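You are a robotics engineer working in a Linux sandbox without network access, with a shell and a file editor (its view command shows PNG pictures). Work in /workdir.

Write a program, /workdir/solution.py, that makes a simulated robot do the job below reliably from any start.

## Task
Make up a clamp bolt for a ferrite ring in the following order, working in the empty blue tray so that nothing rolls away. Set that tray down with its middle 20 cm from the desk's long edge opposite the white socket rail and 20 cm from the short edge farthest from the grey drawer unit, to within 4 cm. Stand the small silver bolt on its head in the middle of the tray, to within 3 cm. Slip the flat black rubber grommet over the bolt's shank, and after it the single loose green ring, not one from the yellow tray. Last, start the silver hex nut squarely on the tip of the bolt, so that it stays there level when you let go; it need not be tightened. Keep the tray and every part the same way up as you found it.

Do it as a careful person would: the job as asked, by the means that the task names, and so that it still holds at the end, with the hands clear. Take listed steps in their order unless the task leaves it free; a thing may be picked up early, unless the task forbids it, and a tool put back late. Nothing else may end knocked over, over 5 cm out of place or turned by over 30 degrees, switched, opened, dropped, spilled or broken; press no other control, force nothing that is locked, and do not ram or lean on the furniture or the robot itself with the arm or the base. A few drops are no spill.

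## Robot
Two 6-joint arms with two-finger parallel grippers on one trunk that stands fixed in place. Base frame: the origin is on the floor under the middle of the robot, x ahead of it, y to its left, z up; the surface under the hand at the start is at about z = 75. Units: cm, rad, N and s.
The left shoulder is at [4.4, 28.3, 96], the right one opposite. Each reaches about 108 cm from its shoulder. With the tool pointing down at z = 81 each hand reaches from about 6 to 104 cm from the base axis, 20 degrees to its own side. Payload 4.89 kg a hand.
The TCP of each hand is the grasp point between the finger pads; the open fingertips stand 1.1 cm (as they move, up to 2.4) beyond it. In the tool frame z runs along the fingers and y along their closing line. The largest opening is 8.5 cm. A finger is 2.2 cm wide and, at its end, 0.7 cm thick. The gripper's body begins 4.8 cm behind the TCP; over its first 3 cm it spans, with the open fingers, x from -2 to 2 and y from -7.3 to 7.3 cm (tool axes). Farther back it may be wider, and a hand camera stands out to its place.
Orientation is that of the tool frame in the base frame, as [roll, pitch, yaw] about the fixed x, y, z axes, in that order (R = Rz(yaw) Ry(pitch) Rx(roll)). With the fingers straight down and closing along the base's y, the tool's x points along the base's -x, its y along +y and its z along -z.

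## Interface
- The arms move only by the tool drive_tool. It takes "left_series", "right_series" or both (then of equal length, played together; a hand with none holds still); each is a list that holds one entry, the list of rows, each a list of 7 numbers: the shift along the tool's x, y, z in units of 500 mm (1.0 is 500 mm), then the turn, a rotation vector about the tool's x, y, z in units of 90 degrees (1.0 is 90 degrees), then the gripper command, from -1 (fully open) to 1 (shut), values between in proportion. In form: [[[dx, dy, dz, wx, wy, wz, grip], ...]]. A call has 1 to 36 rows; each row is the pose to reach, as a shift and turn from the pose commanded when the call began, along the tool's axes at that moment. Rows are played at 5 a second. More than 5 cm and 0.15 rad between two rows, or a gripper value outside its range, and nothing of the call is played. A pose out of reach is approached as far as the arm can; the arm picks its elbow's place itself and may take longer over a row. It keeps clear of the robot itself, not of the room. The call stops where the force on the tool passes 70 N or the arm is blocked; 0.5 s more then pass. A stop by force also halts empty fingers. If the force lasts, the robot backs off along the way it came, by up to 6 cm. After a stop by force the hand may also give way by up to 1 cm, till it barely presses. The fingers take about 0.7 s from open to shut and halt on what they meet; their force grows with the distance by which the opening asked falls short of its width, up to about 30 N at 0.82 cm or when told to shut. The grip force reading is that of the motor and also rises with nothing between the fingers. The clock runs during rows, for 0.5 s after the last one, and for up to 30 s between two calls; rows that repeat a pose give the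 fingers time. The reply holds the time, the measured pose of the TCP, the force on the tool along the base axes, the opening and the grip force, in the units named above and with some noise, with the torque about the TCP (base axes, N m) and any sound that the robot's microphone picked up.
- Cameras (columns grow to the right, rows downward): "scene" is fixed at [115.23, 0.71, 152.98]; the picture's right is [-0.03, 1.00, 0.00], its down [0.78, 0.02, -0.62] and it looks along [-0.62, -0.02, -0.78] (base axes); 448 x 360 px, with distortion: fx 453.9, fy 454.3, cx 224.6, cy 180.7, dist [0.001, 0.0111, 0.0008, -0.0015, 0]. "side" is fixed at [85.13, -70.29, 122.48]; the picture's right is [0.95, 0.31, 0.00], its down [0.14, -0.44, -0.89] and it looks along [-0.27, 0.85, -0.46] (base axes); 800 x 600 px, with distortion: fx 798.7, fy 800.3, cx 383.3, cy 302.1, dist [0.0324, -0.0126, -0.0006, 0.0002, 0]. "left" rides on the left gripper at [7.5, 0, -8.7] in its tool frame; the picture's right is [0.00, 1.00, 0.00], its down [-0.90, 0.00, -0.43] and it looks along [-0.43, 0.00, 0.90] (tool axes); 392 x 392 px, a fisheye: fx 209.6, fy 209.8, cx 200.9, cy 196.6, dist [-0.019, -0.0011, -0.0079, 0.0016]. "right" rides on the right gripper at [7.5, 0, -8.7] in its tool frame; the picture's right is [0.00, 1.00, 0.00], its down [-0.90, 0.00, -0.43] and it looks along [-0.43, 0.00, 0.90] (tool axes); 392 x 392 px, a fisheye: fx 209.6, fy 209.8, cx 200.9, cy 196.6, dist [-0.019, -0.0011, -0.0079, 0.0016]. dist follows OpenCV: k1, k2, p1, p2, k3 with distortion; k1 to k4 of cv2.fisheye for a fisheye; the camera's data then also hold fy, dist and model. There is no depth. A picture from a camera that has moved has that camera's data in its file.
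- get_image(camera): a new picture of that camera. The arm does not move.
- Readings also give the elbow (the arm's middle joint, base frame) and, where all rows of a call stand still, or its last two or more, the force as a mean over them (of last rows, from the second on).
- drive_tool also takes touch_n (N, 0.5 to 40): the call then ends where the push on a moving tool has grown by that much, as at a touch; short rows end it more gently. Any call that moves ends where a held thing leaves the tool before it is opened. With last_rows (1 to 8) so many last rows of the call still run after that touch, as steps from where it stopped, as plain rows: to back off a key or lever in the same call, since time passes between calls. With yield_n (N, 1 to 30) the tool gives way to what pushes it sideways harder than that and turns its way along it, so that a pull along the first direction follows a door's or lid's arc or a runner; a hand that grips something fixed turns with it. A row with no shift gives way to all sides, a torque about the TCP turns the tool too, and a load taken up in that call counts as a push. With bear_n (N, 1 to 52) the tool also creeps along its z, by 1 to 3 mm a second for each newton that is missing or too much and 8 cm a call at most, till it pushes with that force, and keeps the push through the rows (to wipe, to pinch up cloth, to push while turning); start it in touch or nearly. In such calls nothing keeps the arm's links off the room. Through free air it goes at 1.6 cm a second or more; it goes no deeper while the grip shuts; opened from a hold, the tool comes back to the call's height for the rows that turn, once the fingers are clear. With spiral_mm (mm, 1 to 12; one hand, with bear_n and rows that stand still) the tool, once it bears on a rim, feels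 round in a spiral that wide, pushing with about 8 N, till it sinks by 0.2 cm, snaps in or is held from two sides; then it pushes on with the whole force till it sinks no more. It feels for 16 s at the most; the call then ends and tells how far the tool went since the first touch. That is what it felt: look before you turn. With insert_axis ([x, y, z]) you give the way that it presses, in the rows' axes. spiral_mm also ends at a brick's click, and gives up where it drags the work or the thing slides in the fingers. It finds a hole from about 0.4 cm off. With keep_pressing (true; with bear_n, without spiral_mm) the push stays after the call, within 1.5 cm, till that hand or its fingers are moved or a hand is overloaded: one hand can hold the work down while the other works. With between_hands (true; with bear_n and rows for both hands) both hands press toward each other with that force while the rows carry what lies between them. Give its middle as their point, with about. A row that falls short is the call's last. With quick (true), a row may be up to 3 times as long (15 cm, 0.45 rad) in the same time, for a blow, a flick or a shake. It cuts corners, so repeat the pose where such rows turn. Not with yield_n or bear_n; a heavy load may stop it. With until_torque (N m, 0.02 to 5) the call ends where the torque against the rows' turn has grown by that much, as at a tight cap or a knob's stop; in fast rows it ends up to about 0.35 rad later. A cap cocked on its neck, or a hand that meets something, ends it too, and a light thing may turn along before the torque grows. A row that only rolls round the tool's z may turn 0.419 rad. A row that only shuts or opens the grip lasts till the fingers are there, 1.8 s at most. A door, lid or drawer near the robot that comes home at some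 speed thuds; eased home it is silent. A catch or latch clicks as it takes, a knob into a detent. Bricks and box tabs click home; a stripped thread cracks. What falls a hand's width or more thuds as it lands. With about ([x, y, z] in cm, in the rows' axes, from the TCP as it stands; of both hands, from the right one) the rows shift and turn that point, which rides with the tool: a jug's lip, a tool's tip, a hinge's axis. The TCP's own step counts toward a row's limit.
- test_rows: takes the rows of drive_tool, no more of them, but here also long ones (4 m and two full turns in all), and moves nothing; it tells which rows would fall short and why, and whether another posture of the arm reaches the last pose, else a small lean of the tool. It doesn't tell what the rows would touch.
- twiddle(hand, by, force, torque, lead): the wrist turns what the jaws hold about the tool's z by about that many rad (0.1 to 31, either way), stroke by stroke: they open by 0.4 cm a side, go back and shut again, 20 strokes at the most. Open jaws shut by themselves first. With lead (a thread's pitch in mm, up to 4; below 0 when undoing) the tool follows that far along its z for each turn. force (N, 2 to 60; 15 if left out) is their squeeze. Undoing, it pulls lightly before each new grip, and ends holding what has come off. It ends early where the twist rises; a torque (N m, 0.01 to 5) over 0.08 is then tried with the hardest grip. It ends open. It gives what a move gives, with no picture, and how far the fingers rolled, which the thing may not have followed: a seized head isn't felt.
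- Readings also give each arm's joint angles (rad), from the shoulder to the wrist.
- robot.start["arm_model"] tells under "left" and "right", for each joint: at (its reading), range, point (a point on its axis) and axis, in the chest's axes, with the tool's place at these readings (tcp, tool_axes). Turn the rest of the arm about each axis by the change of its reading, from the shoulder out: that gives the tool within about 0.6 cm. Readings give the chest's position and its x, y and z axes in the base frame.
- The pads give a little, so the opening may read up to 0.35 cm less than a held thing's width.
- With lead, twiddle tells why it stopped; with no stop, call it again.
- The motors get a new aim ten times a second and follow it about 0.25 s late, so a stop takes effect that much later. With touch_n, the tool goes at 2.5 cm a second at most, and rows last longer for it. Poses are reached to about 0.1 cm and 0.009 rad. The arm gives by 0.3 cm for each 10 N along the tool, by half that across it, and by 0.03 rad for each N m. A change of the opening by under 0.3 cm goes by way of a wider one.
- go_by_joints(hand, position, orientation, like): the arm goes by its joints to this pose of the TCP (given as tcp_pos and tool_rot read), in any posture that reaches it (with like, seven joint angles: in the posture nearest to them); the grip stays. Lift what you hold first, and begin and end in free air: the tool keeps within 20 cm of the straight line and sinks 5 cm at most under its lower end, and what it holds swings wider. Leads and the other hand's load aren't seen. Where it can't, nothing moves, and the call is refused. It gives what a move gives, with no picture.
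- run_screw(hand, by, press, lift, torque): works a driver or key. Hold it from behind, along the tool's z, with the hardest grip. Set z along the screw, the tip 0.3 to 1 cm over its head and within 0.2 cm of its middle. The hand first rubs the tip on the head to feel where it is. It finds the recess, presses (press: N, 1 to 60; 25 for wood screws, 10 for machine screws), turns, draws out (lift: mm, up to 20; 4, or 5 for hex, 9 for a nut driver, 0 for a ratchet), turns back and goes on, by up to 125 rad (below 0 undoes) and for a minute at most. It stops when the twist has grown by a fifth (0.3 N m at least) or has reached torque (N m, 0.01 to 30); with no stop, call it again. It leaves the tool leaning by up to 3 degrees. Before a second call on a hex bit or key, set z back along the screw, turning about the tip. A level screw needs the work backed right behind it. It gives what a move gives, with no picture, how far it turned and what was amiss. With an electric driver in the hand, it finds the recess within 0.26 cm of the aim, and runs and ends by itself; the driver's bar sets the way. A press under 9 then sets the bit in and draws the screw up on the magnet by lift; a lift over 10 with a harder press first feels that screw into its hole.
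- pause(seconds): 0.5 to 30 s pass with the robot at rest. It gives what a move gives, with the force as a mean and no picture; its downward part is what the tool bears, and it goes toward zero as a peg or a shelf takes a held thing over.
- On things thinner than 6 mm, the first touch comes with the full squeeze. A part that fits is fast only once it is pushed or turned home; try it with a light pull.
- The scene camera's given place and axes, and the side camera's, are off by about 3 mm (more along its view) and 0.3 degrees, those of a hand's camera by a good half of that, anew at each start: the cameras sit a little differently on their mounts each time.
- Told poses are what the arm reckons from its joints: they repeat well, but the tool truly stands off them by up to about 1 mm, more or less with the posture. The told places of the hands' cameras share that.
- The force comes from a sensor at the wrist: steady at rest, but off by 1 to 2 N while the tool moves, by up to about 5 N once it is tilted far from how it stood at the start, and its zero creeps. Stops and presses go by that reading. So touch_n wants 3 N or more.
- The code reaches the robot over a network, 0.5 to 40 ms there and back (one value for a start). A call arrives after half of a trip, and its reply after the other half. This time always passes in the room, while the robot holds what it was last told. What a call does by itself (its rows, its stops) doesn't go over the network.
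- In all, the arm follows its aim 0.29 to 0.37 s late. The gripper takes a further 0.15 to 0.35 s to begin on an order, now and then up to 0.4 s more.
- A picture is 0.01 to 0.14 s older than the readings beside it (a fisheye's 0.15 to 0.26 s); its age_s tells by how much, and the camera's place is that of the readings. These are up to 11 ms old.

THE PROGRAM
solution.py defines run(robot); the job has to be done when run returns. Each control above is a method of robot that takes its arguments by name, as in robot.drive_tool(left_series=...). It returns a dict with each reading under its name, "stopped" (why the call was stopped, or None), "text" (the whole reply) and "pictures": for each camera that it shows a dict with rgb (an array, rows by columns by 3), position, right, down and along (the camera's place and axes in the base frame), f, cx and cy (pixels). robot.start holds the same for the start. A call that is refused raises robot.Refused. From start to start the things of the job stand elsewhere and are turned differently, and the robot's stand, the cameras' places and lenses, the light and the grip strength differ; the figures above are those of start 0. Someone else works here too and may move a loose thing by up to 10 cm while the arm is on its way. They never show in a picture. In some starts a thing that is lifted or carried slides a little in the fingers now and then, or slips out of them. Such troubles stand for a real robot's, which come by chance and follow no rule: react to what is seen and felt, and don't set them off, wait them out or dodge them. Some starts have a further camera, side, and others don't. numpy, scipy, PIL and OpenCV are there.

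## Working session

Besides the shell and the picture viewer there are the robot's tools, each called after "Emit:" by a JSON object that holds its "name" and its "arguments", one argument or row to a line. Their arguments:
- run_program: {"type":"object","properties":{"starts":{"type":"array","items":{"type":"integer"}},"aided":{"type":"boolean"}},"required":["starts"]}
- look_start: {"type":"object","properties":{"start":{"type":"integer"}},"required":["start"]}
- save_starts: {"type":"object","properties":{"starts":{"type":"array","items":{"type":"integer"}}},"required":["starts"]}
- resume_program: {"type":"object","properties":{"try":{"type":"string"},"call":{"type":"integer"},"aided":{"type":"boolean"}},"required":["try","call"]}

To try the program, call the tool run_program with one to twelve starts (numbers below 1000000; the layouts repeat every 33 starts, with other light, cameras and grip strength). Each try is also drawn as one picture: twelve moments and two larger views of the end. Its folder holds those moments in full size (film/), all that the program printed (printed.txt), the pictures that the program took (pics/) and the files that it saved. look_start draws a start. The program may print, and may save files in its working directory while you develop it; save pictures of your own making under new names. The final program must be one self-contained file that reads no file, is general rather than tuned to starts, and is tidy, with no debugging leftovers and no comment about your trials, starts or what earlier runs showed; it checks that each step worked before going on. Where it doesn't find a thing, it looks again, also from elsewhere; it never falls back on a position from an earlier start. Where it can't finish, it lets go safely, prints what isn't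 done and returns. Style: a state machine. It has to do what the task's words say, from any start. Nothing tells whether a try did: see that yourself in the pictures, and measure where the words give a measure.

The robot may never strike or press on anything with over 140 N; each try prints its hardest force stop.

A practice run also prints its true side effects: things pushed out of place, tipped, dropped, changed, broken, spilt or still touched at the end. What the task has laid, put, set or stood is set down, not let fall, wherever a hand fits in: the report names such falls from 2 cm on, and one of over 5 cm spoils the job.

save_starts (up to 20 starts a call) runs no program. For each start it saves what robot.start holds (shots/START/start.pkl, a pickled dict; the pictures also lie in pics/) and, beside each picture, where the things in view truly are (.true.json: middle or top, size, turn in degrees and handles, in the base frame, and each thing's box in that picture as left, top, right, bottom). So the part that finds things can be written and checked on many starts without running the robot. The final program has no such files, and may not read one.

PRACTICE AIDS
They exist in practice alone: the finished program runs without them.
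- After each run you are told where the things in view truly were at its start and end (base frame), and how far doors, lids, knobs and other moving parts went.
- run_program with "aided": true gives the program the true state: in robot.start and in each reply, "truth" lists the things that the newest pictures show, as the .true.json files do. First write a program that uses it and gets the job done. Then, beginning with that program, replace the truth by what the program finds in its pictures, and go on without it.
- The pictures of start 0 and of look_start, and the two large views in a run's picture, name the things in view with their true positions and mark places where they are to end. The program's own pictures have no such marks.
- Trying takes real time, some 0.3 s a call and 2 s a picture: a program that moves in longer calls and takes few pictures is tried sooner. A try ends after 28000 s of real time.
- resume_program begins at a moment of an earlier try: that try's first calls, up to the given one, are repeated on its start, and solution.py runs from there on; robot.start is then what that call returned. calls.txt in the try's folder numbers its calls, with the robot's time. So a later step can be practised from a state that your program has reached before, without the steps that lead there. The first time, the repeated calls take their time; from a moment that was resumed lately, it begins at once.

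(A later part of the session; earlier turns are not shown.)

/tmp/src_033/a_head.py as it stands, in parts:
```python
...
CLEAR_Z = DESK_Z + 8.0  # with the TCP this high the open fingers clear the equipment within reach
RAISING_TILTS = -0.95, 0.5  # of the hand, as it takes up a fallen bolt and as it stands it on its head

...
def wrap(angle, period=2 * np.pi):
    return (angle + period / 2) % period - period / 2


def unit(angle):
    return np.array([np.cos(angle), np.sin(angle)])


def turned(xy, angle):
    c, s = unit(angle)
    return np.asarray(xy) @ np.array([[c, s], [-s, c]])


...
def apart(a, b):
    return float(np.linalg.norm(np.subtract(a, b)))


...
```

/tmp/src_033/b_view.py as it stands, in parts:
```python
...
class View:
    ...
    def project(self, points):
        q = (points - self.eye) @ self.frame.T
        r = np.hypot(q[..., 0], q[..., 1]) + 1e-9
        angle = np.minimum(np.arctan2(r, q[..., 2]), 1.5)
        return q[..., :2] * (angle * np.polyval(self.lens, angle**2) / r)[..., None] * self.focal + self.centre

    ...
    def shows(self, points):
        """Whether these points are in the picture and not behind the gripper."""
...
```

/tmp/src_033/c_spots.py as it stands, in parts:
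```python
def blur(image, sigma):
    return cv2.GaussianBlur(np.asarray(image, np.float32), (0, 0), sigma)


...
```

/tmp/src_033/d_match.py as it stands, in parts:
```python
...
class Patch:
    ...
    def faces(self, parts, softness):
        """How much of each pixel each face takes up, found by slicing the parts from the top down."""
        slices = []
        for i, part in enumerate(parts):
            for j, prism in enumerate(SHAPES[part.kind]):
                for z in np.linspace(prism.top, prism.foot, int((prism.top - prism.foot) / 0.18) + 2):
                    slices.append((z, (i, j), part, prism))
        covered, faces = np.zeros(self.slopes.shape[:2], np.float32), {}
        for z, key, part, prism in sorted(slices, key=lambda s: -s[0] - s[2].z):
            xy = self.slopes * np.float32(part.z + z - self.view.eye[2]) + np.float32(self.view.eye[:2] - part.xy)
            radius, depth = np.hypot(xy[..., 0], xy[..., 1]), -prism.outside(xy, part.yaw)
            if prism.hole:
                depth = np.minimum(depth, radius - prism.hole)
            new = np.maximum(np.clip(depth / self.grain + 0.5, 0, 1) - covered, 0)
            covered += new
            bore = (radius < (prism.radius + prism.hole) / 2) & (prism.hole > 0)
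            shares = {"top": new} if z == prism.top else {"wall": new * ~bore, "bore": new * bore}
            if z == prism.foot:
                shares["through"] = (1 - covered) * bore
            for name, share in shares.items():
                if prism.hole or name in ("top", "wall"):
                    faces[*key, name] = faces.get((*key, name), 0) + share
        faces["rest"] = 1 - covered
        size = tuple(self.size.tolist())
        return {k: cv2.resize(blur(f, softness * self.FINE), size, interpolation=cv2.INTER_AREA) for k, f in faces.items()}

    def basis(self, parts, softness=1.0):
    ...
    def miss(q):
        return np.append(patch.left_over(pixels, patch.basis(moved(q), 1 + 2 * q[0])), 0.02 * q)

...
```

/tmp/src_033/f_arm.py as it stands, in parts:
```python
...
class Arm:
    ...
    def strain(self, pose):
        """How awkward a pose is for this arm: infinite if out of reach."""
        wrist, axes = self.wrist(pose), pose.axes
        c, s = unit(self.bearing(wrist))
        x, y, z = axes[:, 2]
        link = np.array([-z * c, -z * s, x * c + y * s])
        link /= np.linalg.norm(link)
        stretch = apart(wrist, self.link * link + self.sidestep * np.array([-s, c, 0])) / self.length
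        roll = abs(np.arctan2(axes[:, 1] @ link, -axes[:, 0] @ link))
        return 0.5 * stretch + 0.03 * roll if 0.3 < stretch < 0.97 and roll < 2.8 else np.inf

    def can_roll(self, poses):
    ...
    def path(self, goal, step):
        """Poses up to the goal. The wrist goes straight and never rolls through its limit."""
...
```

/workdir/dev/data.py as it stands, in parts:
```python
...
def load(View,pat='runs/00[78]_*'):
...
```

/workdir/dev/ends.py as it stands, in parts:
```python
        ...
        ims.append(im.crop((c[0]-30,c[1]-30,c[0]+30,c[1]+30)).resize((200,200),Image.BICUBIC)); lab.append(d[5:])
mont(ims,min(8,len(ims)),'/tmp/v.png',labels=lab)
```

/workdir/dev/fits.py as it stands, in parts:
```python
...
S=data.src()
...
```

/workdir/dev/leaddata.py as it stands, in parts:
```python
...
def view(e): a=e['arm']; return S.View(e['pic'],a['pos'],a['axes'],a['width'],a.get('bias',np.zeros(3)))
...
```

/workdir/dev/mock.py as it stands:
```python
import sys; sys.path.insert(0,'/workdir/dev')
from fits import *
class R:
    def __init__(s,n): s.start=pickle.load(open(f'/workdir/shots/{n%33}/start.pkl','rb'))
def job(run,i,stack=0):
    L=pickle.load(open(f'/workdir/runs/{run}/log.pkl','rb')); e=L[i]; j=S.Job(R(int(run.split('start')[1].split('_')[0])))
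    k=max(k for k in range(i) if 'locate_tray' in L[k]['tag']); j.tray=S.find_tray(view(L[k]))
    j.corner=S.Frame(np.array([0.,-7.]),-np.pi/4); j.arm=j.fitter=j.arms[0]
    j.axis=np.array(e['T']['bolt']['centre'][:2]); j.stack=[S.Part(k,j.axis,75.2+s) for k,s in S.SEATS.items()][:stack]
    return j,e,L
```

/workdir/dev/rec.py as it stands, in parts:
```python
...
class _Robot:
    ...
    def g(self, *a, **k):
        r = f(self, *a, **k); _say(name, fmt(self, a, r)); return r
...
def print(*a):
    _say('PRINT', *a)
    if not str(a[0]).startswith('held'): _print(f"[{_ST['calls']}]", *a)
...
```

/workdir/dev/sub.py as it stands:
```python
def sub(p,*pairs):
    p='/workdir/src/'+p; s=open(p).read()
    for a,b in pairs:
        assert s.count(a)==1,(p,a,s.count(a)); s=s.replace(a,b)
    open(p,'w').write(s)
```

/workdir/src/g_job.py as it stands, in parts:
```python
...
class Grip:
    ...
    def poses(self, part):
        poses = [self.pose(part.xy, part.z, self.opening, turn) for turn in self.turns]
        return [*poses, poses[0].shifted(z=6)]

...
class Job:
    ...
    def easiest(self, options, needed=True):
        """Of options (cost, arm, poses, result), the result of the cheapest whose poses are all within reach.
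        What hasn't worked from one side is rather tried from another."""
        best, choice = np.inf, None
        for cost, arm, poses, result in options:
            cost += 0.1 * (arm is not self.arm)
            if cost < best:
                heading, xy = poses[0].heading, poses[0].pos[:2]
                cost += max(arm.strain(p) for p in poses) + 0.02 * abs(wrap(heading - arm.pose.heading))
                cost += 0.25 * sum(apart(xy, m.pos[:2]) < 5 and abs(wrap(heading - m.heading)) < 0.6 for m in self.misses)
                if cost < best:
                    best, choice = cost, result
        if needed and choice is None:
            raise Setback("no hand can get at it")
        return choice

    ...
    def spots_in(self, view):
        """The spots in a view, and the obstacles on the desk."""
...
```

```bash
cd /workdir && cat dev/sub.py && python - <<'EOF'
import sys; sys.path.insert(0,'dev')
from sub import sub
sub('f_arm.py',("""        return 0.5 * stretch + 0.03 * roll if 0.3 < stretch < 0.97 and roll < 2.8 else np.inf
""","""        excess = max((stretch - 0.97) / 0.02, (roll - 2.8) / 0.12)  # 1 at the very end of the reach or of the roll
        if stretch < 0.3 or excess > 1:
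            return np.inf
        return 0.5 * stretch + 0.03 * roll + (LAST_RESORT + 3 * excess) * (excess > 0)
"""))
sub('a_head.py',("""RAISING_TILTS =""","""LAST_RESORT = 100.0  # the cost of a pose that an arm barely reaches
RAISING_TILTS ="""))
sub('g_job.py',("best, choice = np.inf, None","best, choice = np.inf if needed else LAST_RESORT - 10, None"))
EOF
grep -v "^\[[0-9]* [0-9]*s\]   #" runs/037_start450/trace.txt | cut -c1-220 | head -90
```

```text
def sub(p,*pairs):
    p='/workdir/src/'+p; s=open(p).read()
    for a,b in pairs:
        assert s.count(a)==1,(p,a,s.count(a)); s=s.replace(a,b)
    open(p,'w').write(s)
[3 4s] find_desk () -> SURVEY b(91.1,21.8,76.0) g(95.7,-4.2,75.2) n(78.3,-28.8,75.2) r(88.2,-13.0,75.5) t(102.4,32.5,76.1)
[25 50s] scan ()
[25 50s] survey () -> SET_TRAY b(91.1,21.8,76.0) g(95.7,-4.2,75.2) n(78.3,-28.8,75.2) r(88.2,-13.0,75.5) t(102.4,32.5,76.1)
[34 83s] lower left None at [101.41  38.03  78.3 ] F[0.1, 0.4, 0.7] h0.14 t0.30
[35 91s] close True w0.21 gf30.4
[38 104s] SLIDE tray [0.26 0.02 0.61] tilt 1 w 0.21
[40 111s] lower left 0.58 at [72.74 -2.12 78.91] F[-0.2, 0.1, 2.2] h-0.39 t0.30
[42 115s] set_tray () -> INSPECT b(91.1,21.8,76.0) g(95.7,-4.2,75.2) n(78.3,-28.8,75.2) r(88.2,-13.0,75.5) t(70.9,-7.3,76.1)
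[45 119s] inspect () -> STAND_BOLT b(91.1,21.8,76.0) g(95.7,-4.2,75.2) n(78.3,-28.8,75.2) r(88.2,-13.0,75.5) t(70.9,-7.3,76.1)
[51 135s] locate ('bolt', 'fallen bolt') bolt [91.19 21.84] m0.95
[56 148s] lower left -0.05 at [91.08 21.91 77.37] F[0.2, 0.0, 0.8] h-0.00 t-0.00
[59 158s] close True w0.57 gf35.1
[59 158s] pick bolt left h0.00 t0.00 al0.0 turns1 -> [91.09 21.83] b(91.2,21.8,76.0) g(95.7,-4.2,75.2) n(78.3,-28.8,75.2) r(88.2,-13.0,75.5) t(70.9,-7.3,76.1)
[60 160s] STOP stopped in row 8 (left hand): the held thing left the tool; the commanded pose is now the measured one ight_elbow: [-0.11, -36.99, 137.81] left joints allow a turn about the tool's z of: [3.142, -2.967] ch
[60 160s] PRINT STAND_BOLT: the load slipped out of the fingers
[62 165s] let_go () -> INSPECT b(92.5,20.3,75.4,T97) g(95.7,-4.2,75.2) n(78.3,-28.8,75.2) r(88.2,-13.0,75.5) t(70.9,-7.3,76.1)
[64 168s] inspect () -> STAND_BOLT b(92.5,20.3,75.4,T97) g(95.7,-4.2,75.2) n(78.3,-28.8,75.2) r(88.2,-13.0,75.5) t(70.9,-7.3,76.1)
[87 216s] scan (0.0,)
[90 227s] locate ('bolt', 'fallen bolt') fallen bolt [92.59 20.27] m0.90
[95 242s] lower left -0.03 at [92.6  20.37 77.39] F[0.5, 0.2, 1.4] h2.10 t0.00
[98 255s] close True w1.17 gf14.0
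[98 255s] pick fallen bolt left h8.38 t0.00 al0.0 turns1 -> [92.6  20.37] b(92.6,20.3,75.4,T97) g(95.7,-4.2,75.2) n(78.3,-28.8,75.2) r(88.2,-13.0,75.5) t(70.9,-7.3,76.1)
[101 272s] lower left 0.02 at [70.8  -7.26 77.71] F[-0.3, -0.2, 1.3] h-0.35 t0.00
[103 276s] stand_bolt () -> INSPECT b(70.8,-7.3,75.7,T97) g(95.7,-4.2,75.2) n(78.3,-28.8,75.2) r(88.2,-13.0,75.5) t(70.9,-7.3,76.1)
[106 279s] inspect () -> STAND_BOLT b(70.8,-7.3,75.7,T97) g(95.7,-4.2,75.2) n(78.3,-28.8,75.2) r(88.2,-13.0,75.5) t(70.9,-7.3,76.1)
[110 287s] locate ('bolt', 'fallen bolt') fallen bolt [70.69 -7.27] m0.84
[116 310s] lower right 0.17 at [69.05 -6.95 77.51] F[2.8, -0.1, 0.8] h2.83 t-0.95
[119 320s] close True w0.57 gf35.3
[119 320s] pick fallen bolt right h2.83 t-0.95 al0.3 turns1 -> [70.7  -7.46] b(70.7,-7.5,75.7,T98) g(95.7,-4.2,75.2) n(78.3,-28.8,75.2) r(88.2,-13.0,75.5) t(70.9,-7.3,76.1)
[120 322s] STOP stopped in row 8 (right hand): the held thing left the tool; the commanded pose is now the measured one ght_elbow: [34.19, -24.92, 122.8] right joints allow a turn about the tool's z of: [5.585, -0.349] c
[120 322s] PRINT STAND_BOLT: the load slipped out of the fingers
[122 326s] let_go () -> INSPECT b(69.6,-7.7,75.7,T97) g(95.7,-4.2,75.2) n(78.3,-28.8,75.2) r(88.2,-13.0,75.5) t(70.9,-7.3,76.1)
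[124 331s] inspect () -> STAND_BOLT b(69.6,-7.7,75.7,T97) g(95.7,-4.2,75.2) n(78.3,-28.8,75.2) r(88.2,-13.0,75.5) t(70.9,-7.3,76.1)
[126 335s] locate ('bolt', 'fallen bolt') fallen bolt [69.36 -7.42] m0.82
[133 360s] lower left 0.16 at [67.95 -7.54 77.5 ] F[-0.4, 0.0, 2.9] h3.09 t-0.95
[136 369s] close True w0.57 gf34.8
[136 369s] pick fallen bolt left h3.09 t-0.95 al0.3 turns1 -> [69.58 -7.65] b(69.6,-7.7,75.7,T98) g(95.7,-4.2,75.2) n(78.3,-28.8,75.2) r(88.2,-13.0,75.5) t(70.9,-7.3,76.1)
[137 372s] STOP stopped in row 8 (left hand): the held thing left the tool; the commanded pose is now the measured one right_elbow: [-0.19, -36.89, 137.73] left joints allow a turn about the tool's z of: [0.175, -5.76] c
[137 372s] PRINT STAND_BOLT: the load slipped out of the fingers
[139 376s] let_go () -> INSPECT b(69.8,-4.9,75.7,T97) g(95.7,-4.2,75.2) n(78.3,-28.8,75.2) r(88.2,-13.0,75.5) t(70.9,-7.3,76.1)
[141 380s] inspect () -> STAND_BOLT b(69.8,-4.9,75.7,T97) g(95.7,-4.2,75.2) n(78.3,-28.8,75.2) r(88.2,-13.0,75.5) t(70.9,-7.3,76.1)
[145 389s] locate ('bolt', 'fallen bolt') fallen bolt [69.73 -6.15] m0.91
[151 410s] lower right 0.17 at [69.38 -7.53 77.51] F[1.4, -0.1, 1.9] h-1.48 t-0.95
[154 420s] close False w0.0 gf29.7
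[154 420s] PRINT STAND_BOLT: the fingers closed on 0.00 cm, not on the fallen bolt
[156 424s] let_go () -> INSPECT b(69.8,-4.9,75.7,T97) g(95.7,-4.2,75.2) n(78.3,-28.8,75.2) r(88.2,-13.0,75.5) t(70.9,-7.3,76.1)
[159 429s] inspect () -> STAND_BOLT b(69.8,-4.9,75.7,T97) g(95.7,-4.2,75.2) n(78.3,-28.8,75.2) r(88.2,-13.0,75.5) t(70.9,-7.3,76.1)
[163 437s] locate ('bolt', 'fallen bolt') fallen bolt [69.52 -4.77] m0.92
[169 458s] lower left 0.02 at [69.72 -4.85 77.64] F[0.6, 0.1, 1.2] h-2.52 t-0.00
[172 467s] close True w1.12 gf37.1
[172 467s] pick fallen bolt left h3.77 t0.00 al0.0 turns1 -> [69.76 -4.81] b(69.8,-4.8,75.7,T97) g(95.7,-4.2,75.2) n(78.3,-28.8,75.2) r(88.2,-13.0,75.5) t(70.9,-7.2,76.1)
[175 480s] lower left -0.01 at [71.09 -7.2  77.69] F[0.5, 0.5, 1.1] h-0.52 t0.00
[177 485s] stand_bolt () -> INSPECT b(71.0,-7.2,75.7,T97) g(95.7,-4.2,75.2) n(78.3,-28.8,75.2) r(88.2,-13.0,75.5) t(70.9,-7.2,76.1)
[180 488s] inspect () -> STAND_BOLT b(71.0,-7.2,75.7,T97) g(95.7,-4.2,75.2) n(78.3,-28.8,75.2) r(88.2,-13.0,75.5) t(70.9,-7.2,76.1)
[184 496s] locate ('bolt', 'fallen bolt') fallen bolt [71.03 -7.25] m0.85
[190 519s] lower right 0.17 at [69.36 -6.54 77.51] F[2.9, -0.6, 0.4] h2.67 t-0.95
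[193 529s] close True w0.57 gf35.0
[193 529s] pick fallen bolt right h2.67 t-0.95 al0.3 turns1 -> [70.88 -7.32] b(70.9,-7.3,75.7,T98) g(95.7,-4.2,75.2) n(78.3,-28.8,75.2) r(88.2,-13.0,75.5) t(70.9,-7.2,76.1)
[199 557s] lower right 0.24 at [70.85 -8.72 78.3 ] F[1.2, -0.8, 1.3] h1.57 t0.50
[201 561s] stand_bolt () -> INSPECT b(70.9,-7.3,76.2) g(95.7,-4.2,75.2) n(78.3,-28.8,75.2) r(88.2,-13.0,75.5) t(70.9,-7.2,76.1)
[209 577s] read_stack b[ 0.   -0.07]m0.86 par [0.04 0.59] axis [70.84 -7.24] bias [0. 0. 0.]
[209 577s] inspect () -> ADD_GROMMET b(70.9,-7.3,76.2) g(95.7,-4.2,75.2) n(78.3,-28.8,75.2) r(88.2,-13.0,75.5) t(70.9,-7.2,76.1)
[212 584s] locate ('grommet',) grommet [95.51 -4.36] m0.51
[217 598s] lower right 0.05 at [95.36 -4.43 77.55] F[1.4, -0.4, 1.0] h-2.27 t-0.40
[220 606s] close True w1.56 gf36.8
[220 606s] pick grommet right h4.01 t-0.40 al0.0 turns1 -> [95.61 -4.16] b(70.9,-7.3,76.2) g(95.6,-4.1,75.3,T1) n(78.3,-28.8,75.2) r(88.2,-13.0,75.5) t(70.9,-7.2,76.1)
[223 621s] lower right 0.12 at [67.38 -5.92 77.97] F[0.3, -0.1, 1.0] h-0.52 t-0.40
[225 625s] mount ('grommet',) -> INSPECT b(70.9,-7.3,76.2) g(67.1,-5.7,75.5) n(78.3,-28.8,75.2) r(88.2,-13.0,75.5) t(70.9,-7.2,76.1)
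[233 639s] read_stack b[-0.01 -0.06]m0.88 par [0.01 0.02] axis [70.84 -7.25] bias [ 0.08  0.28 -0.  ]
[233 639s] inspect () -> ADD_GROMMET b(70.9,-7.3,76.2) g(67.1,-5.7,75.5) n(78.3,-28.8,75.2) r(88.2,-13.0,75.5) t(70.9,-7.2,76.1)
[236 645s] locate ('grommet',) grommet [67.03 -5.59] m0.89
[241 657s] lower right -0.01 at [70.85 -7.26 77.61] F[0.0, 0.0, 0.1] h1.57 t-0.00
[244 667s] close True w0.57 gf34.3
[248 683s] close True w0.57 gf35.2
[248 683s] pick bolt right h1.57 t0.00 al0.0 turns2 -> [70.79 -7.32] b(70.8,-7.3,76.3) g(67.1,-5.7,75.5) n(78.3,-28.8,75.2) r(88.2,-13.0,75.5) t(70.9,-7.2,76.1)
[256 702s] lower right 0.01 at [67.01 -5.71 77.59] F[-0.5, 0.2, 0.9] h-1.22 t0.00
[259 711s] close True w1.61 gf36.3
[263 724s] close True w1.61 gf36.5
[267 738s] close True w1.61 gf36.2
[267 738s] pick grommet right h5.06 t0.00 al0.0 turns3 -> [67.14 -5.7 ] b(70.8,-7.3,76.2) g(67.2,-5.7,75.5,T1) n(78.3,-28.8,75.2) r(88.2,-13.0,75.5) t(70.9,-7.2,76.1)
[273 754s] lower right -0.05 at [70.82 -7.32 78.09] F[0.7, 0.0, 1.1] h-2.10 t0.00
[275 758s] mount ('grommet',) -> INSPECT b(70.8,-7.3,76.2) g(70.8,-7.3,75.9) n(78.3,-28.8,75.2) r(88.2,-13.0,75.5) t(70.9,-7.2,76.1)
[284 780s] read_stack b[0.03 0.03]m0.89 g[-0.01  0.09]m0.34 par [0.07 0.03] axis [70.79 -7.32] bias [ 0.08  0.28 -0.  ]
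[284 780s] inspect () -> ADD_RING b(70.8,-7.3,76.2) g(70.8,-7.3,75.9) n(78.3,-28.8,75.2) r(88.2,-13.0,75.5) t(70.9,-7.2,76.1)
[289 788s] locate ('ring',) ring [ 88.2  -13.04] m0.91
[294 803s] lower right 0.0 at [70.81 -7.33 77.62] F[0.7, 0.2, 1.0] h1.57 t0.00
[297 813s] close True w0.57 gf34.8
[301 827s] close True w0.57 gf34.8
[301 827s] pick bolt right h1.57 t0.00 al0.0 turns2 -> [70.81 -7.25] b(70.8,-7.2,76.3) g(70.8,-7.2,75.9) n(78.3,-28.8,75.2) r(88.2,-13.0,75.5) t(70.9,-7.2,76.1)
[309 846s] lower right -0.04 at [ 88.18 -12.99  77.27] F[0.8, -0.1, 0.6] h0.18 t-0.00
```

```bash
cd /workdir && grep -v "^\[[0-9]* [0-9]*s\]   #" runs/037_start472/trace.txt | cut -c1-200 | sed -n '/ADD_RING/,$p' | head -50; echo; grep -v "close\|lower" runs/037_start390/trace.txt | cut -c1-170 | sed -n '/ADD_GROMMET/,$p' | head -40
```

```text
[229 583s] inspect () -> ADD_RING b(63.1,-6.6,76.2) g(63.1,-6.6,75.9) n(58.8,-27.5,75.2) r(73.7,8.6,75.5) t(63.1,-7.0,76.1)
[234 596s] locate ('ring',) ring [73.67  8.61] m0.91
[239 610s] lower right 0.0 at [63.04 -6.53 77.62] F[-0.4, 0.9, 0.9] h1.05 t0.00
[242 620s] close True w0.59 gf29.5
[246 635s] close True w0.59 gf28.9
[246 635s] pick bolt right h1.05 t0.00 al0.0 turns2 -> [63.04 -6.6 ] b(63.1,-6.6,76.3) g(63.1,-6.6,75.9) n(58.8,-27.5,75.2) r(73.7,8.6,75.5) t(63.1,-6.9,76.1)
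[254 655s] lower right -0.03 at [73.61  8.66 77.28] F[-0.1, 0.6, 0.7] h0.88 t0.00
[257 664s] close True w2.39 gf28.2
[257 664s] pick ring right h0.87 t0.00 al0.0 turns1 -> [73.71  8.54] b(63.1,-6.6,76.2) g(63.1,-6.6,75.9) n(58.8,-27.5,75.2) r(73.7,8.6,75.5) t(63.1,-6.9,76.1)
[259 670s] SLIDE ring [-0.03  0.04 -0.32] tilt 0 w 2.39
[261 678s] lower right -0.29 at [63.09 -6.55 78.53] F[0.4, 0.5, 1.2] h1.05 t-0.00
[261 678s] PRINT ADD_RING: the ring did not come down onto its seat
[263 687s] SLIDE ring [ 0.11 -0.04 -0.35] tilt 0 w 2.32
[264 695s] lower right -0.29 at [59.27 -8.66 77.63] F[0.4, 0.7, 0.9] h-2.45 t-0.00
[265 698s] SLIDE ring [-0.15  0.02  0.37] tilt 0 w 3.31
[266 700s] let_go () -> INSPECT b(63.1,-6.6,76.2) g(63.1,-6.6,75.9) n(58.8,-27.5,75.2) r(59.2,-8.7,75.7) t(63.1,-7.0,76.1)
[275 722s] read_stack b[0.02 0.04]m0.94 g[-0.01  0.08]m0.45 par [0.02 0.03] axis [63.04 -6.6 ] bias [ 0.25  0.09 -0.  ]
[275 722s] inspect () -> ADD_RING b(63.1,-6.6,76.2) g(63.1,-6.6,75.9) n(58.8,-27.5,75.2) r(59.2,-8.7,75.7) t(63.1,-7.0,76.1)
[278 727s] locate ('ring',) ring [59.15 -8.65] m0.94
[283 739s] lower right 0.01 at [63.05 -6.54 77.63] F[0.1, 0.4, 1.4] h-0.35 t-0.00
[286 749s] close True w0.59 gf28.6
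[290 764s] close True w0.59 gf29.1
[290 764s] pick bolt right h5.93 t0.00 al0.0 turns2 -> [63.04 -6.55] b(63.1,-6.5,76.3) g(63.0,-6.5,75.9) n(58.8,-27.5,75.2) r(59.2,-8.7,75.7) t(63.1,-7.0,76.1)
[298 783s] lower right 0.02 at [59.19 -8.67 77.53] F[0.2, 0.5, 0.8] h0.35 t0.00
[301 792s] close True w2.36 gf29.4
[301 792s] pick ring right h0.35 t0.00 al0.0 turns1 -> [59.19 -8.66] b(63.1,-6.5,76.2) g(63.1,-6.5,75.9) n(58.8,-27.5,75.2) r(59.2,-8.6,75.7) t(63.1,-7.0,76.1)
[309 810s] lower right -0.02 at [63.04 -6.51 78.82] F[0.1, 0.6, 1.1] h-0.34 t0.00
[311 815s] mount ('ring',) -> INSPECT b(63.1,-6.5,76.2) g(63.1,-6.5,75.9) n(58.8,-27.5,75.2) r(63.1,-6.5,76.6) t(63.1,-7.0,76.1)
[319 828s]   nut gain -0.24 [0.74 1.05]
[319 828s]   nut gain -0.41 [-0.71 -0.95]
[319 828s] read_stack b[0.01 0.05]m0.00 g[0.01 0.05]m0.00 r[0.01 0.05]m0.84 par [ 0.13 -0.03] axis [63.04 -6.55] bias [ 0.25  0.1  -0.  ]
[319 828s] inspect () -> START_NUT b(63.1,-6.5,76.2) g(63.1,-6.5,75.9) n(58.8,-27.5,75.2) r(63.1,-6.5,76.6) t(63.1,-7.0,76.1)
[324 843s] locate ('nut',) nut [ 58.75 -27.44] m0.93
[329 856s] lower right -0.03 at [ 58.75 -27.44  77.39] F[-0.2, 0.7, 0.7] h1.43 t0.00
[332 864s] close True w1.01 gf17.6
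[336 877s] close True w1.01 gf30.8
[340 890s] close True w1.01 gf18.9
[340 890s] pick nut right h1.43 t0.00 al0.0 turns3 -> [ 58.76 -27.47] b(63.1,-6.5,76.2) g(63.1,-6.5,75.9) n(58.8,-27.4,75.3,T1) r(63.1,-6.5,76.6) t(63.1,-7.0,76.1)
[348 907s] lower right -0.01 at [63.04 -6.54 79.73] F[0.3, 0.4, 1.5] h-0.35 t-0.00
[350 912s] mount ('nut',) -> INSPECT b(63.1,-6.5,76.2) g(63.1,-6.5,75.9) n(63.0,-6.5,77.5) r(63.1,-6.5,76.6) t(63.1,-7.0,76.1)
[357 923s]   nut gain 0.95 [-0.04  0.08]
[357 923s]   nut gain 0.97 [-0.05  0.04]
[357 923s] read_stack b[ 0.1  -0.04]m0.00 g[ 0.1  -0.04]m0.00 r[0.02 0.06]m0.80 n[-0.05  0.06]m0.95 par [ 0.1  -0.05] axis [63.04 -6.54] bias [ 0.25  0.1  -0.  ]
[357 923s] inspect () -> DONE b(63.1,-6.5,76.2) g(63.1,-6.5,75.9) n(63.0,-6.5,77.5) r(63.1,-6.5,76.6) t(63.1,-7.0,76.1)

[71 177s] inspect () -> ADD_GROMMET b(63.0,-6.1,76.2) g(75.3,28.6,75.2) n(58.5,-19.9,75.2) r(84.9,-9.8,75.5) t(62.9,-6.5,76.1)
[102 246s] scan (0.0,)
[139 333s] scan (9.0,)
[142 343s] locate ('grommet',) grommet [75.12 28.48] m0.84
[145 346s]   #55 mount/pick/measure grommet(75.12,28.54) m0.88
[150 364s] pick grommet left h0.00 t0.00 al0.0 turns1 -> [75.12 28.49] b(63.0,-6.1,76.2) g(75.3,28.5,75.3) n(58.5,-19.9,75.2) r(84.9,-9.8,75.5) t(62.9,-6.5,76.1)
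[155 385s] mount ('grommet',) -> INSPECT b(63.0,-6.1,76.2) g(59.8,-3.8,75.5) n(58.5,-19.9,75.2) r(84.9,-9.8,75.5) t(62.9,-6.5,76.1)
[164 405s]   #58 inspect/find_stack/opposite_views bolt(62.98,-6.12) m0.91
[164 405s]   #58 inspect/find_stack/opposite_views bolt(62.99,-6.12) grommet(63.00,-6.15) m0.83
[164 405s]   #58 inspect/find_stack/opposite_views bolt(63.05,-6.13) m0.89
[164 405s]   #58 inspect/find_stack/opposite_views bolt(62.99,-6.13) grommet(63.15,-6.25) m0.93
[164 405s] read_stack b[0.01 0.01]m0.89 par [ 0.06 -0.01] axis [63.   -6.13] bias [ 0.1   0.06 -0.  ]
[164 405s] inspect () -> ADD_GROMMET b(63.0,-6.1,76.2) g(59.8,-3.8,75.5) n(58.5,-19.9,75.2) r(84.9,-9.8,75.5) t(62.9,-6.5,76.1)
[167 414s] locate ('grommet',) grommet [59.8  -3.81] m0.86
[170 418s]   #60 centre_bolt/pick/measure bolt(62.92,-6.15) m0.94
[179 452s] pick bolt right h1.05 t0.00 al0.0 turns2 -> [62.93 -6.14] b(62.9,-6.1,76.3) g(59.9,-3.8,75.5) n(58.5,-19.9,75.2) r(84.9,-9.8,75.5) t(62.9,-6.5,76.1)
[185 462s]   #61 mount/pick/measure grommet(59.86,-3.79) m0.89
[198 507s] pick grommet right h0.17 t0.00 al0.0 turns3 -> [59.86 -3.84] b(62.9,-6.1,76.2) g(59.8,-3.8,75.5,T1) n(58.5,-19.9,75.2) r(84.9,-9.8,75.5) t(62.9,-6.5,76.1)
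[206 527s] mount ('grommet',) -> INSPECT b(62.9,-6.1,76.2) g(62.9,-6.1,75.9) n(58.5,-19.9,75.2) r(84.9,-9.8,75.5) t(62.9,-6.5,76.1)
[214 541s]   #64 inspect/find_stack/opposite_views bolt(62.96,-6.15) m0.80
[214 541s]   #64 inspect/find_stack/opposite_views bolt(62.94,-6.14) grommet(62.99,-6.12) m0.92
[214 541s]   #64 inspect/find_stack/opposite_views bolt(62.81,-6.19) m0.92
[214 541s]   #64 inspect/find_stack/opposite_views bolt(62.81,-6.23) grommet(62.88,-6.21) m0.97
[214 541s] read_stack b[-0.06 -0.04]m0.92 g[ 0.   -0.02]m0.47 par [-0.14 -0.09] axis [62.93 -6.14] bias [ 0.12  0.06 -0.  ]
[214 541s] inspect () -> ADD_RING b(62.9,-6.1,76.2) g(62.9,-6.1,75.9) n(58.5,-19.9,75.2) r(84.9,-9.8,75.5) t(62.9,-6.5,76.1)
[217 550s] locate ('ring',) ring [84.84 -9.91] m0.83
[220 555s]   #66 centre_bolt/pick/measure bolt(62.91,-6.11) grommet(62.95,-6.12) m0.97
[229 588s] pick bolt right h1.05 t0.00 al0.0 turns2 -> [62.87 -6.1 ] b(62.9,-6.1,76.2) g(62.9,-6.1,75.9) n(58.5,-19.9,75.2) r(84.9,-9.8,75.5) t(62.9,-6.5,76.1)
[235 599s]   #67 mount/pick/measure ring(84.89,-9.92) m0.93
[240 616s] pick ring right h0.35 t0.00 al0.0 turns1 -> [84.89 -9.92] b(62.9,-6.1,76.2) g(62.9,-6.1,75.9) n(58.5,-19.9,75.2) r(84.9,-9.9,75.5) t(62.9,-6.5,76.1)
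[246 636s] mount ('ring',) -> INSPECT b(62.9,-6.1,76.2) g(62.9,-6.1,75.9) n(58.5,-19.9,75.2) r(62.9,-6.1,76.6) t(62.9,-6.5,76.1)
[254 650s]   nut gain -0.11 [0.79 0.97]
[254 650s]   nut gain -0.24 [-0.61 -0.73]
[254 650s] read_stack b[ 0.   -0.07]m0.00 g[ 0.   -0.07]m0.00 r[ 0.09 -0.07]m0.74 par [ 0.18 -0.1 ] axis [62.87 -6.1 ] bias [ 0.09  0.09 -0.  ]
[254 650s] inspect () -> START_NUT b(62.9,-6.1,76.2) g(62.9,-6.1,75.9) n(58.5,-19.9,75.2) r(62.9,-6.1,76.6) t(62.9,-6.5,76.1)
[285 723s] scan (0.0,)
[289 732s] locate ('nut',) nut [ 58.51 -19.97] m0.95
[292 736s]   #87 mount/pick/measure nut(58.54,-20.02) m0.94
[305 780s] pick nut right h0.77 t0.00 al0.0 turns3 -> [ 58.56 -19.96] b(62.9,-6.1,76.2) g(62.9,-6.1,75.9) n(58.6,-20.0,75.3) r(62.9,-6.1,76.6) t(62.9,-6.5,76.1)
[313 799s] mount ('nut',) -> INSPECT b(62.9,-6.1,76.2) g(62.9,-6.1,75.9) n(62.9,-6.1,77.5) r(62.9,-6.1,76.6) t(62.9,-6.5,76.1)
```

```bash
cd /workdir && head -14 runs/037_start390/trace.txt | cut -c1-200; python - <<'EOF'
import sys; sys.path.insert(0,'/workdir/dev')
from mock import *
L=pickle.load(open('/workdir/runs/037_start390/log.pkl','rb'))
for i,e in enumerate(L):
    if 'locate/look' in e['tag'] or i in (1,10):
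        v=view(e); a=e['arm']
        print(i,e['tag'],e['cam'],a['pos'].round(1),'g',e['T']['grommet']['centre'],'n',e['T']['nut']['centre'])
EOF
```

```text
[3 5s] find_desk () -> SURVEY b(86.4,-16.4,76.0) g(75.3,28.6,75.2) n(58.5,-19.9,75.2) r(84.9,-9.8,75.5) t(70.8,-0.4,76.1)
[31 63s] scan ()
[31 63s] survey () -> SET_TRAY b(86.4,-16.4,76.0) g(75.3,28.6,75.2) n(58.5,-19.9,75.2) r(84.9,-9.8,75.5) t(70.8,-0.4,76.1)
[39 84s] lower right None at [67.28 -4.33 78.24] F[-0.3, -0.4, -0.3] h-0.74 t-0.00
[40 92s] close True w0.2 gf27.2
[43 104s] lower right -0.0 at [ 59.35 -10.52  78.22] F[0.1, -0.5, 0.0] h-0.73 t-0.00
[45 109s] set_tray () -> INSPECT b(86.4,-16.4,76.0) g(75.3,28.6,75.2) n(58.5,-19.9,75.2) r(84.9,-9.8,75.5) t(62.9,-6.5,76.1)
[48 112s] inspect () -> STAND_BOLT b(86.4,-16.4,76.0) g(75.3,28.6,75.2) n(58.5,-19.9,75.2) r(84.9,-9.8,75.5) t(62.9,-6.5,76.1)
[50 116s]   #18 locate/look_closely/look_at spacer(86.64,-16.45) m0.82
[50 116s]   #18 locate/look_closely/look_at bolt(86.25,-16.34) m0.94
[50 116s]   #18 locate/look_closely/look_at nut(86.24,-16.31) m0.77
[50 116s] locate ('bolt', 'fallen bolt') bolt [ 86.25 -16.34] m0.89
[53 120s]   #19 stand_bolt/pick/measure bolt(86.23,-16.40) m0.92
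[55 129s] lower right 0.0 at [ 86.27 -16.41  77.42] F[0.5, -0.6, 0.3] h0.18 t-0.00
1 survey/scan/look_at right [54.7 -5.4 94. ] g [75.3, 28.6, 75.2] n [58.5, -19.9, 75.2]
10 survey/scan/look_at right [ 83.2 -34.8  94.1] g [75.3, 28.6, 75.2] n [58.5, -19.9, 75.2]
18 locate/look_closely/look_at right [ 87.9 -17.1  83. ] g [75.3, 28.6, 75.2] n [58.5, -19.9, 75.2]
23 locate/look_closely/look_at right [86.9 -4.4 83. ] g [75.3, 28.6, 75.2] n [58.5, -19.9, 75.2]
37 locate/look_closely/look_at right [88.  -6.8 83. ] g [75.3, 28.6, 75.2] n [58.5, -19.9, 75.2]
38 locate/look_closely/look_at right [ 96.1 -51.2  82.9] g [75.3, 28.6, 75.2] n [58.5, -19.9, 75.2]
39 locate/look_closely/look_at right [ 92.7 -45.2  83. ] g [75.3, 28.6, 75.2] n [58.5, -19.9, 75.2]
40 locate/look_closely/look_at right [ 97.5 -44.6  83. ] g [75.3, 28.6, 75.2] n [58.5, -19.9, 75.2]
41 locate/look_closely/look_at right [ 95.5 -41.   83. ] g [75.3, 28.6, 75.2] n [58.5, -19.9, 75.2]
42 locate/look_closely/look_at right [ 90.8 -33.7  83. ] g [75.3, 28.6, 75.2] n [58.5, -19.9, 75.2]
43 locate/look_closely/look_at right [ 89.4 -37.8  83. ] g [75.3, 28.6, 75.2] n [58.5, -19.9, 75.2]
54 locate/look_closely/look_at left [77.1 28.5 83. ] g [75.3, 28.6, 75.2] n [58.5, -19.9, 75.2]
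59 locate/look_closely/look_at right [60.8 -3.  83. ] g [59.8, -3.8, 75.5] n [58.5, -19.9, 75.2]
65 locate/look_closely/look_at right [86.4 -9.  83. ] g [62.9, -6.1, 75.9] n [58.5, -19.9, 75.2]
71 locate/look_closely/look_at right [ 85.2 -35.6  83.1] g [62.9, -6.1, 75.9] n [58.5, -19.9, 75.2]
85 locate/look_closely/look_at right [62.9 -5.3 82.9] g [62.9, -6.1, 75.9] n [58.5, -19.9, 75.2]
86 locate/look_closely/look_at right [ 60.1 -19.9  83. ] g [62.9, -6.1, 75.9] n [58.5, -19.9, 75.2]
```

```bash
cd /workdir && cat > /tmp/g390.py <<'EOF'
import sys; sys.path.insert(0,'/workdir/dev')
from mock import *
j,e,L=job('037_start390',23)
tiles=[]
for i,e in enumerate(L[:55]):
    if 'scan' not in e['tag']: continue
    v=view(e)
    for k in ('grommet','nut'):
        c=np.array(e['T'][k]['centre'])
        if v.shows(c[None])[0] and S.apart(c[:2],v.eye[:2])<40:
            tray=j.tray
            if i<17: j.tray=None
            sp=j.spots_in(v)[0]; j.tray=tray
            near=[(s.colour,round(s.weight,2),round(S.apart(s.xy,c[:2]),1)) for s in sp if S.apart(s.xy,c[:2])<2.5]
            print(i,k,round(S.apart(c[:2],v.eye[:2])),near)
            if k=='grommet':
                u=v.project(c); t=cv2.getRectSubPix(v.rgb,(80,80),tuple(u.tolist())); t=cv2.resize(t,None,fx=3,fy=3,interpolation=cv2.INTER_CUBIC); cv2.putText(t,str(i),(3,15),0,.5,(255,255,0)); tiles.append(t)
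while len(tiles)%5: tiles.append(0*tiles[0])
cv2.imwrite('/tmp/v.png',np.vstack([np.hstack(tiles[k:k+5]) for k in range(0,len(tiles),5)])[...,::-1])
EOF
python /tmp/g390.py
```

```text
1 nut 16 [('silver', 0.4, 0.3)]
3 grommet 6 [('black', 0.45, 0.3)]
8 nut 26 [('silver', 1.0, 0.4)]
9 nut 3 [('silver', 1.0, 0.2)]
24 nut 11 [('silver', 0.58, 0.4)]
26 grommet 6 [('black', 0.4, 0.3)]
31 nut 26 [('silver', 1.0, 0.4)]
32 nut 3 [('silver', 0.95, 0.1)]
44 nut 16 [('silver', 0.99, 0.1)]
46 grommet 24 [('black', 1.0, 0.4)]
50 nut 23 []
51 nut 39 []
```

View /tmp/v.png

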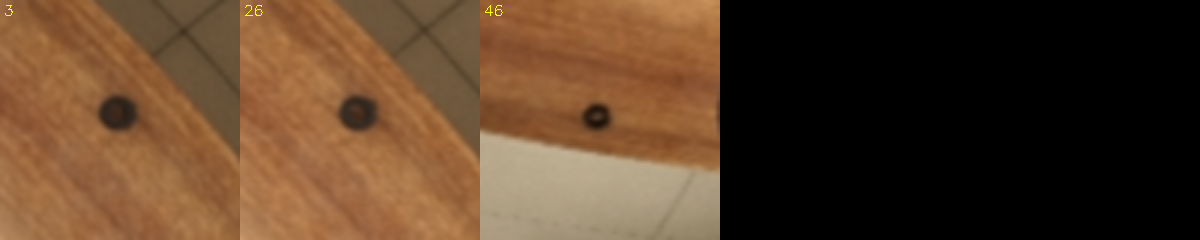

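```bash
cd /workdir && awk 'length>120 {print FILENAME":"FNR": "$0}' src/*.py
```

```text
src/b_view.py:20:         return cv2.fillConvexPoly(np.zeros_like(self.painted), cv2.convexHull(np.int32(self.project(points).round())), 1)
src/c_spots.py:35:     crowding = cv2.filter2D(np.float32(seen & (energy > 4)), -1, collar) / (cv2.filter2D(np.float32(seen), -1, collar) + 1)
src/d_match.py:76:         return {k: cv2.resize(blur(f, softness * self.FINE), size, interpolation=cv2.INTER_AREA) for k, f in faces.items()}
src/f_arm.py:53:         """The arm scatters about its aim. Rows count from that aim, so pose and frame follow the readings only in part."""
src/f_arm.py:122:         if self.load and (self.opening < self.load - min(0.25, 0.6 * self.load) or "left the tool" in str(reply["stopped"])):
src/g_job.py:177:                 cost += 0.25 * sum(apart(xy, m.pos[:2]) < 5 and abs(wrap(heading - m.heading)) < 0.6 for m in self.misses)
src/g_job.py:529:         grip = self.easiest((abs((nut.xy - self.axis) @ unit(g.heading + np.pi / 2)), arm, g.poses(nut), g) for g in grips)
```

```bash
cd /workdir && python - <<'EOF'
import sys; sys.path.insert(0,'dev')
from sub import sub
sub('b_view.py',("""        return cv2.fillConvexPoly(np.zeros_like(self.painted), cv2.convexHull(np.int32(self.project(points).round())), 1)
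""","""        hull = cv2.convexHull(np.int32(self.project(points).round()))
        return cv2.fillConvexPoly(np.zeros_like(self.painted), hull, 1)
"""))
sub('c_spots.py',("""    crowding = cv2.filter2D(np.float32(seen & (energy > 4)), -1, collar) / (cv2.filter2D(np.float32(seen), -1, collar) + 1)
""","""    busy, shown = (cv2.filter2D(np.float32(mask), -1, collar) for mask in (seen & (energy > 4), seen))
    crowding = busy / (shown + 1)
"""))
sub('d_match.py',("""        size = tuple(self.size.tolist())
        return {k: cv2.resize(blur(f, softness * self.FINE), size, interpolation=cv2.INTER_AREA) for k, f in faces.items()}
""","""        size, sigma = tuple(self.size.tolist()), softness * self.FINE
        return {k: cv2.resize(blur(f, sigma), size, interpolation=cv2.INTER_AREA) for k, f in faces.items()}
"""))
sub('f_arm.py',('''"""The arm scatters about its aim. Rows count from that aim, so pose and frame follow the readings only in part."""''',
'''"""The arm scatters about its aim. Rows count from that aim, so the pose follows the readings only in part."""'''),
("""        if self.load and (self.opening < self.load - min(0.25, 0.6 * self.load) or "left the tool" in str(reply["stopped"])):
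""","""        lost = "left the tool" in str(reply["stopped"])
        if self.load and (lost or self.opening < self.load - min(0.25, 0.6 * self.load)):
"""))
sub('g_job.py',("""                cost += 0.25 * sum(apart(xy, m.pos[:2]) < 5 and abs(wrap(heading - m.heading)) < 0.6 for m in self.misses)
""","""                cost += 0.25 * sum(abs(wrap(heading - m.heading)) < 0.6 for m in self.misses if apart(xy, m.pos[:2]) < 5)
""".replace("cost += 0.25 * sum(abs(wrap(heading - m.heading)) < 0.6 for m in self.misses if apart(xy, m.pos[:2]) < 5)",
"missed = [miss.heading for miss in self.misses if apart(xy, miss.pos[:2]) < 5]\n                cost += 0.25 * sum(abs(wrap(heading - h)) < 0.6 for h in missed)")),
("""        grip = self.easiest((abs((nut.xy - self.axis) @ unit(g.heading + np.pi / 2)), arm, g.poses(nut), g) for g in grips)
""","""        grip = self.easiest((abs(turned(nut.xy - self.axis, -g.heading)[1]), arm, g.poses(nut), g) for g in grips)
"""))
EOF
awk 'length>120 {print FILENAME":"FNR": "$0}' src/*.py; ./build.sh dev
```

```text
1478 solution.py
```

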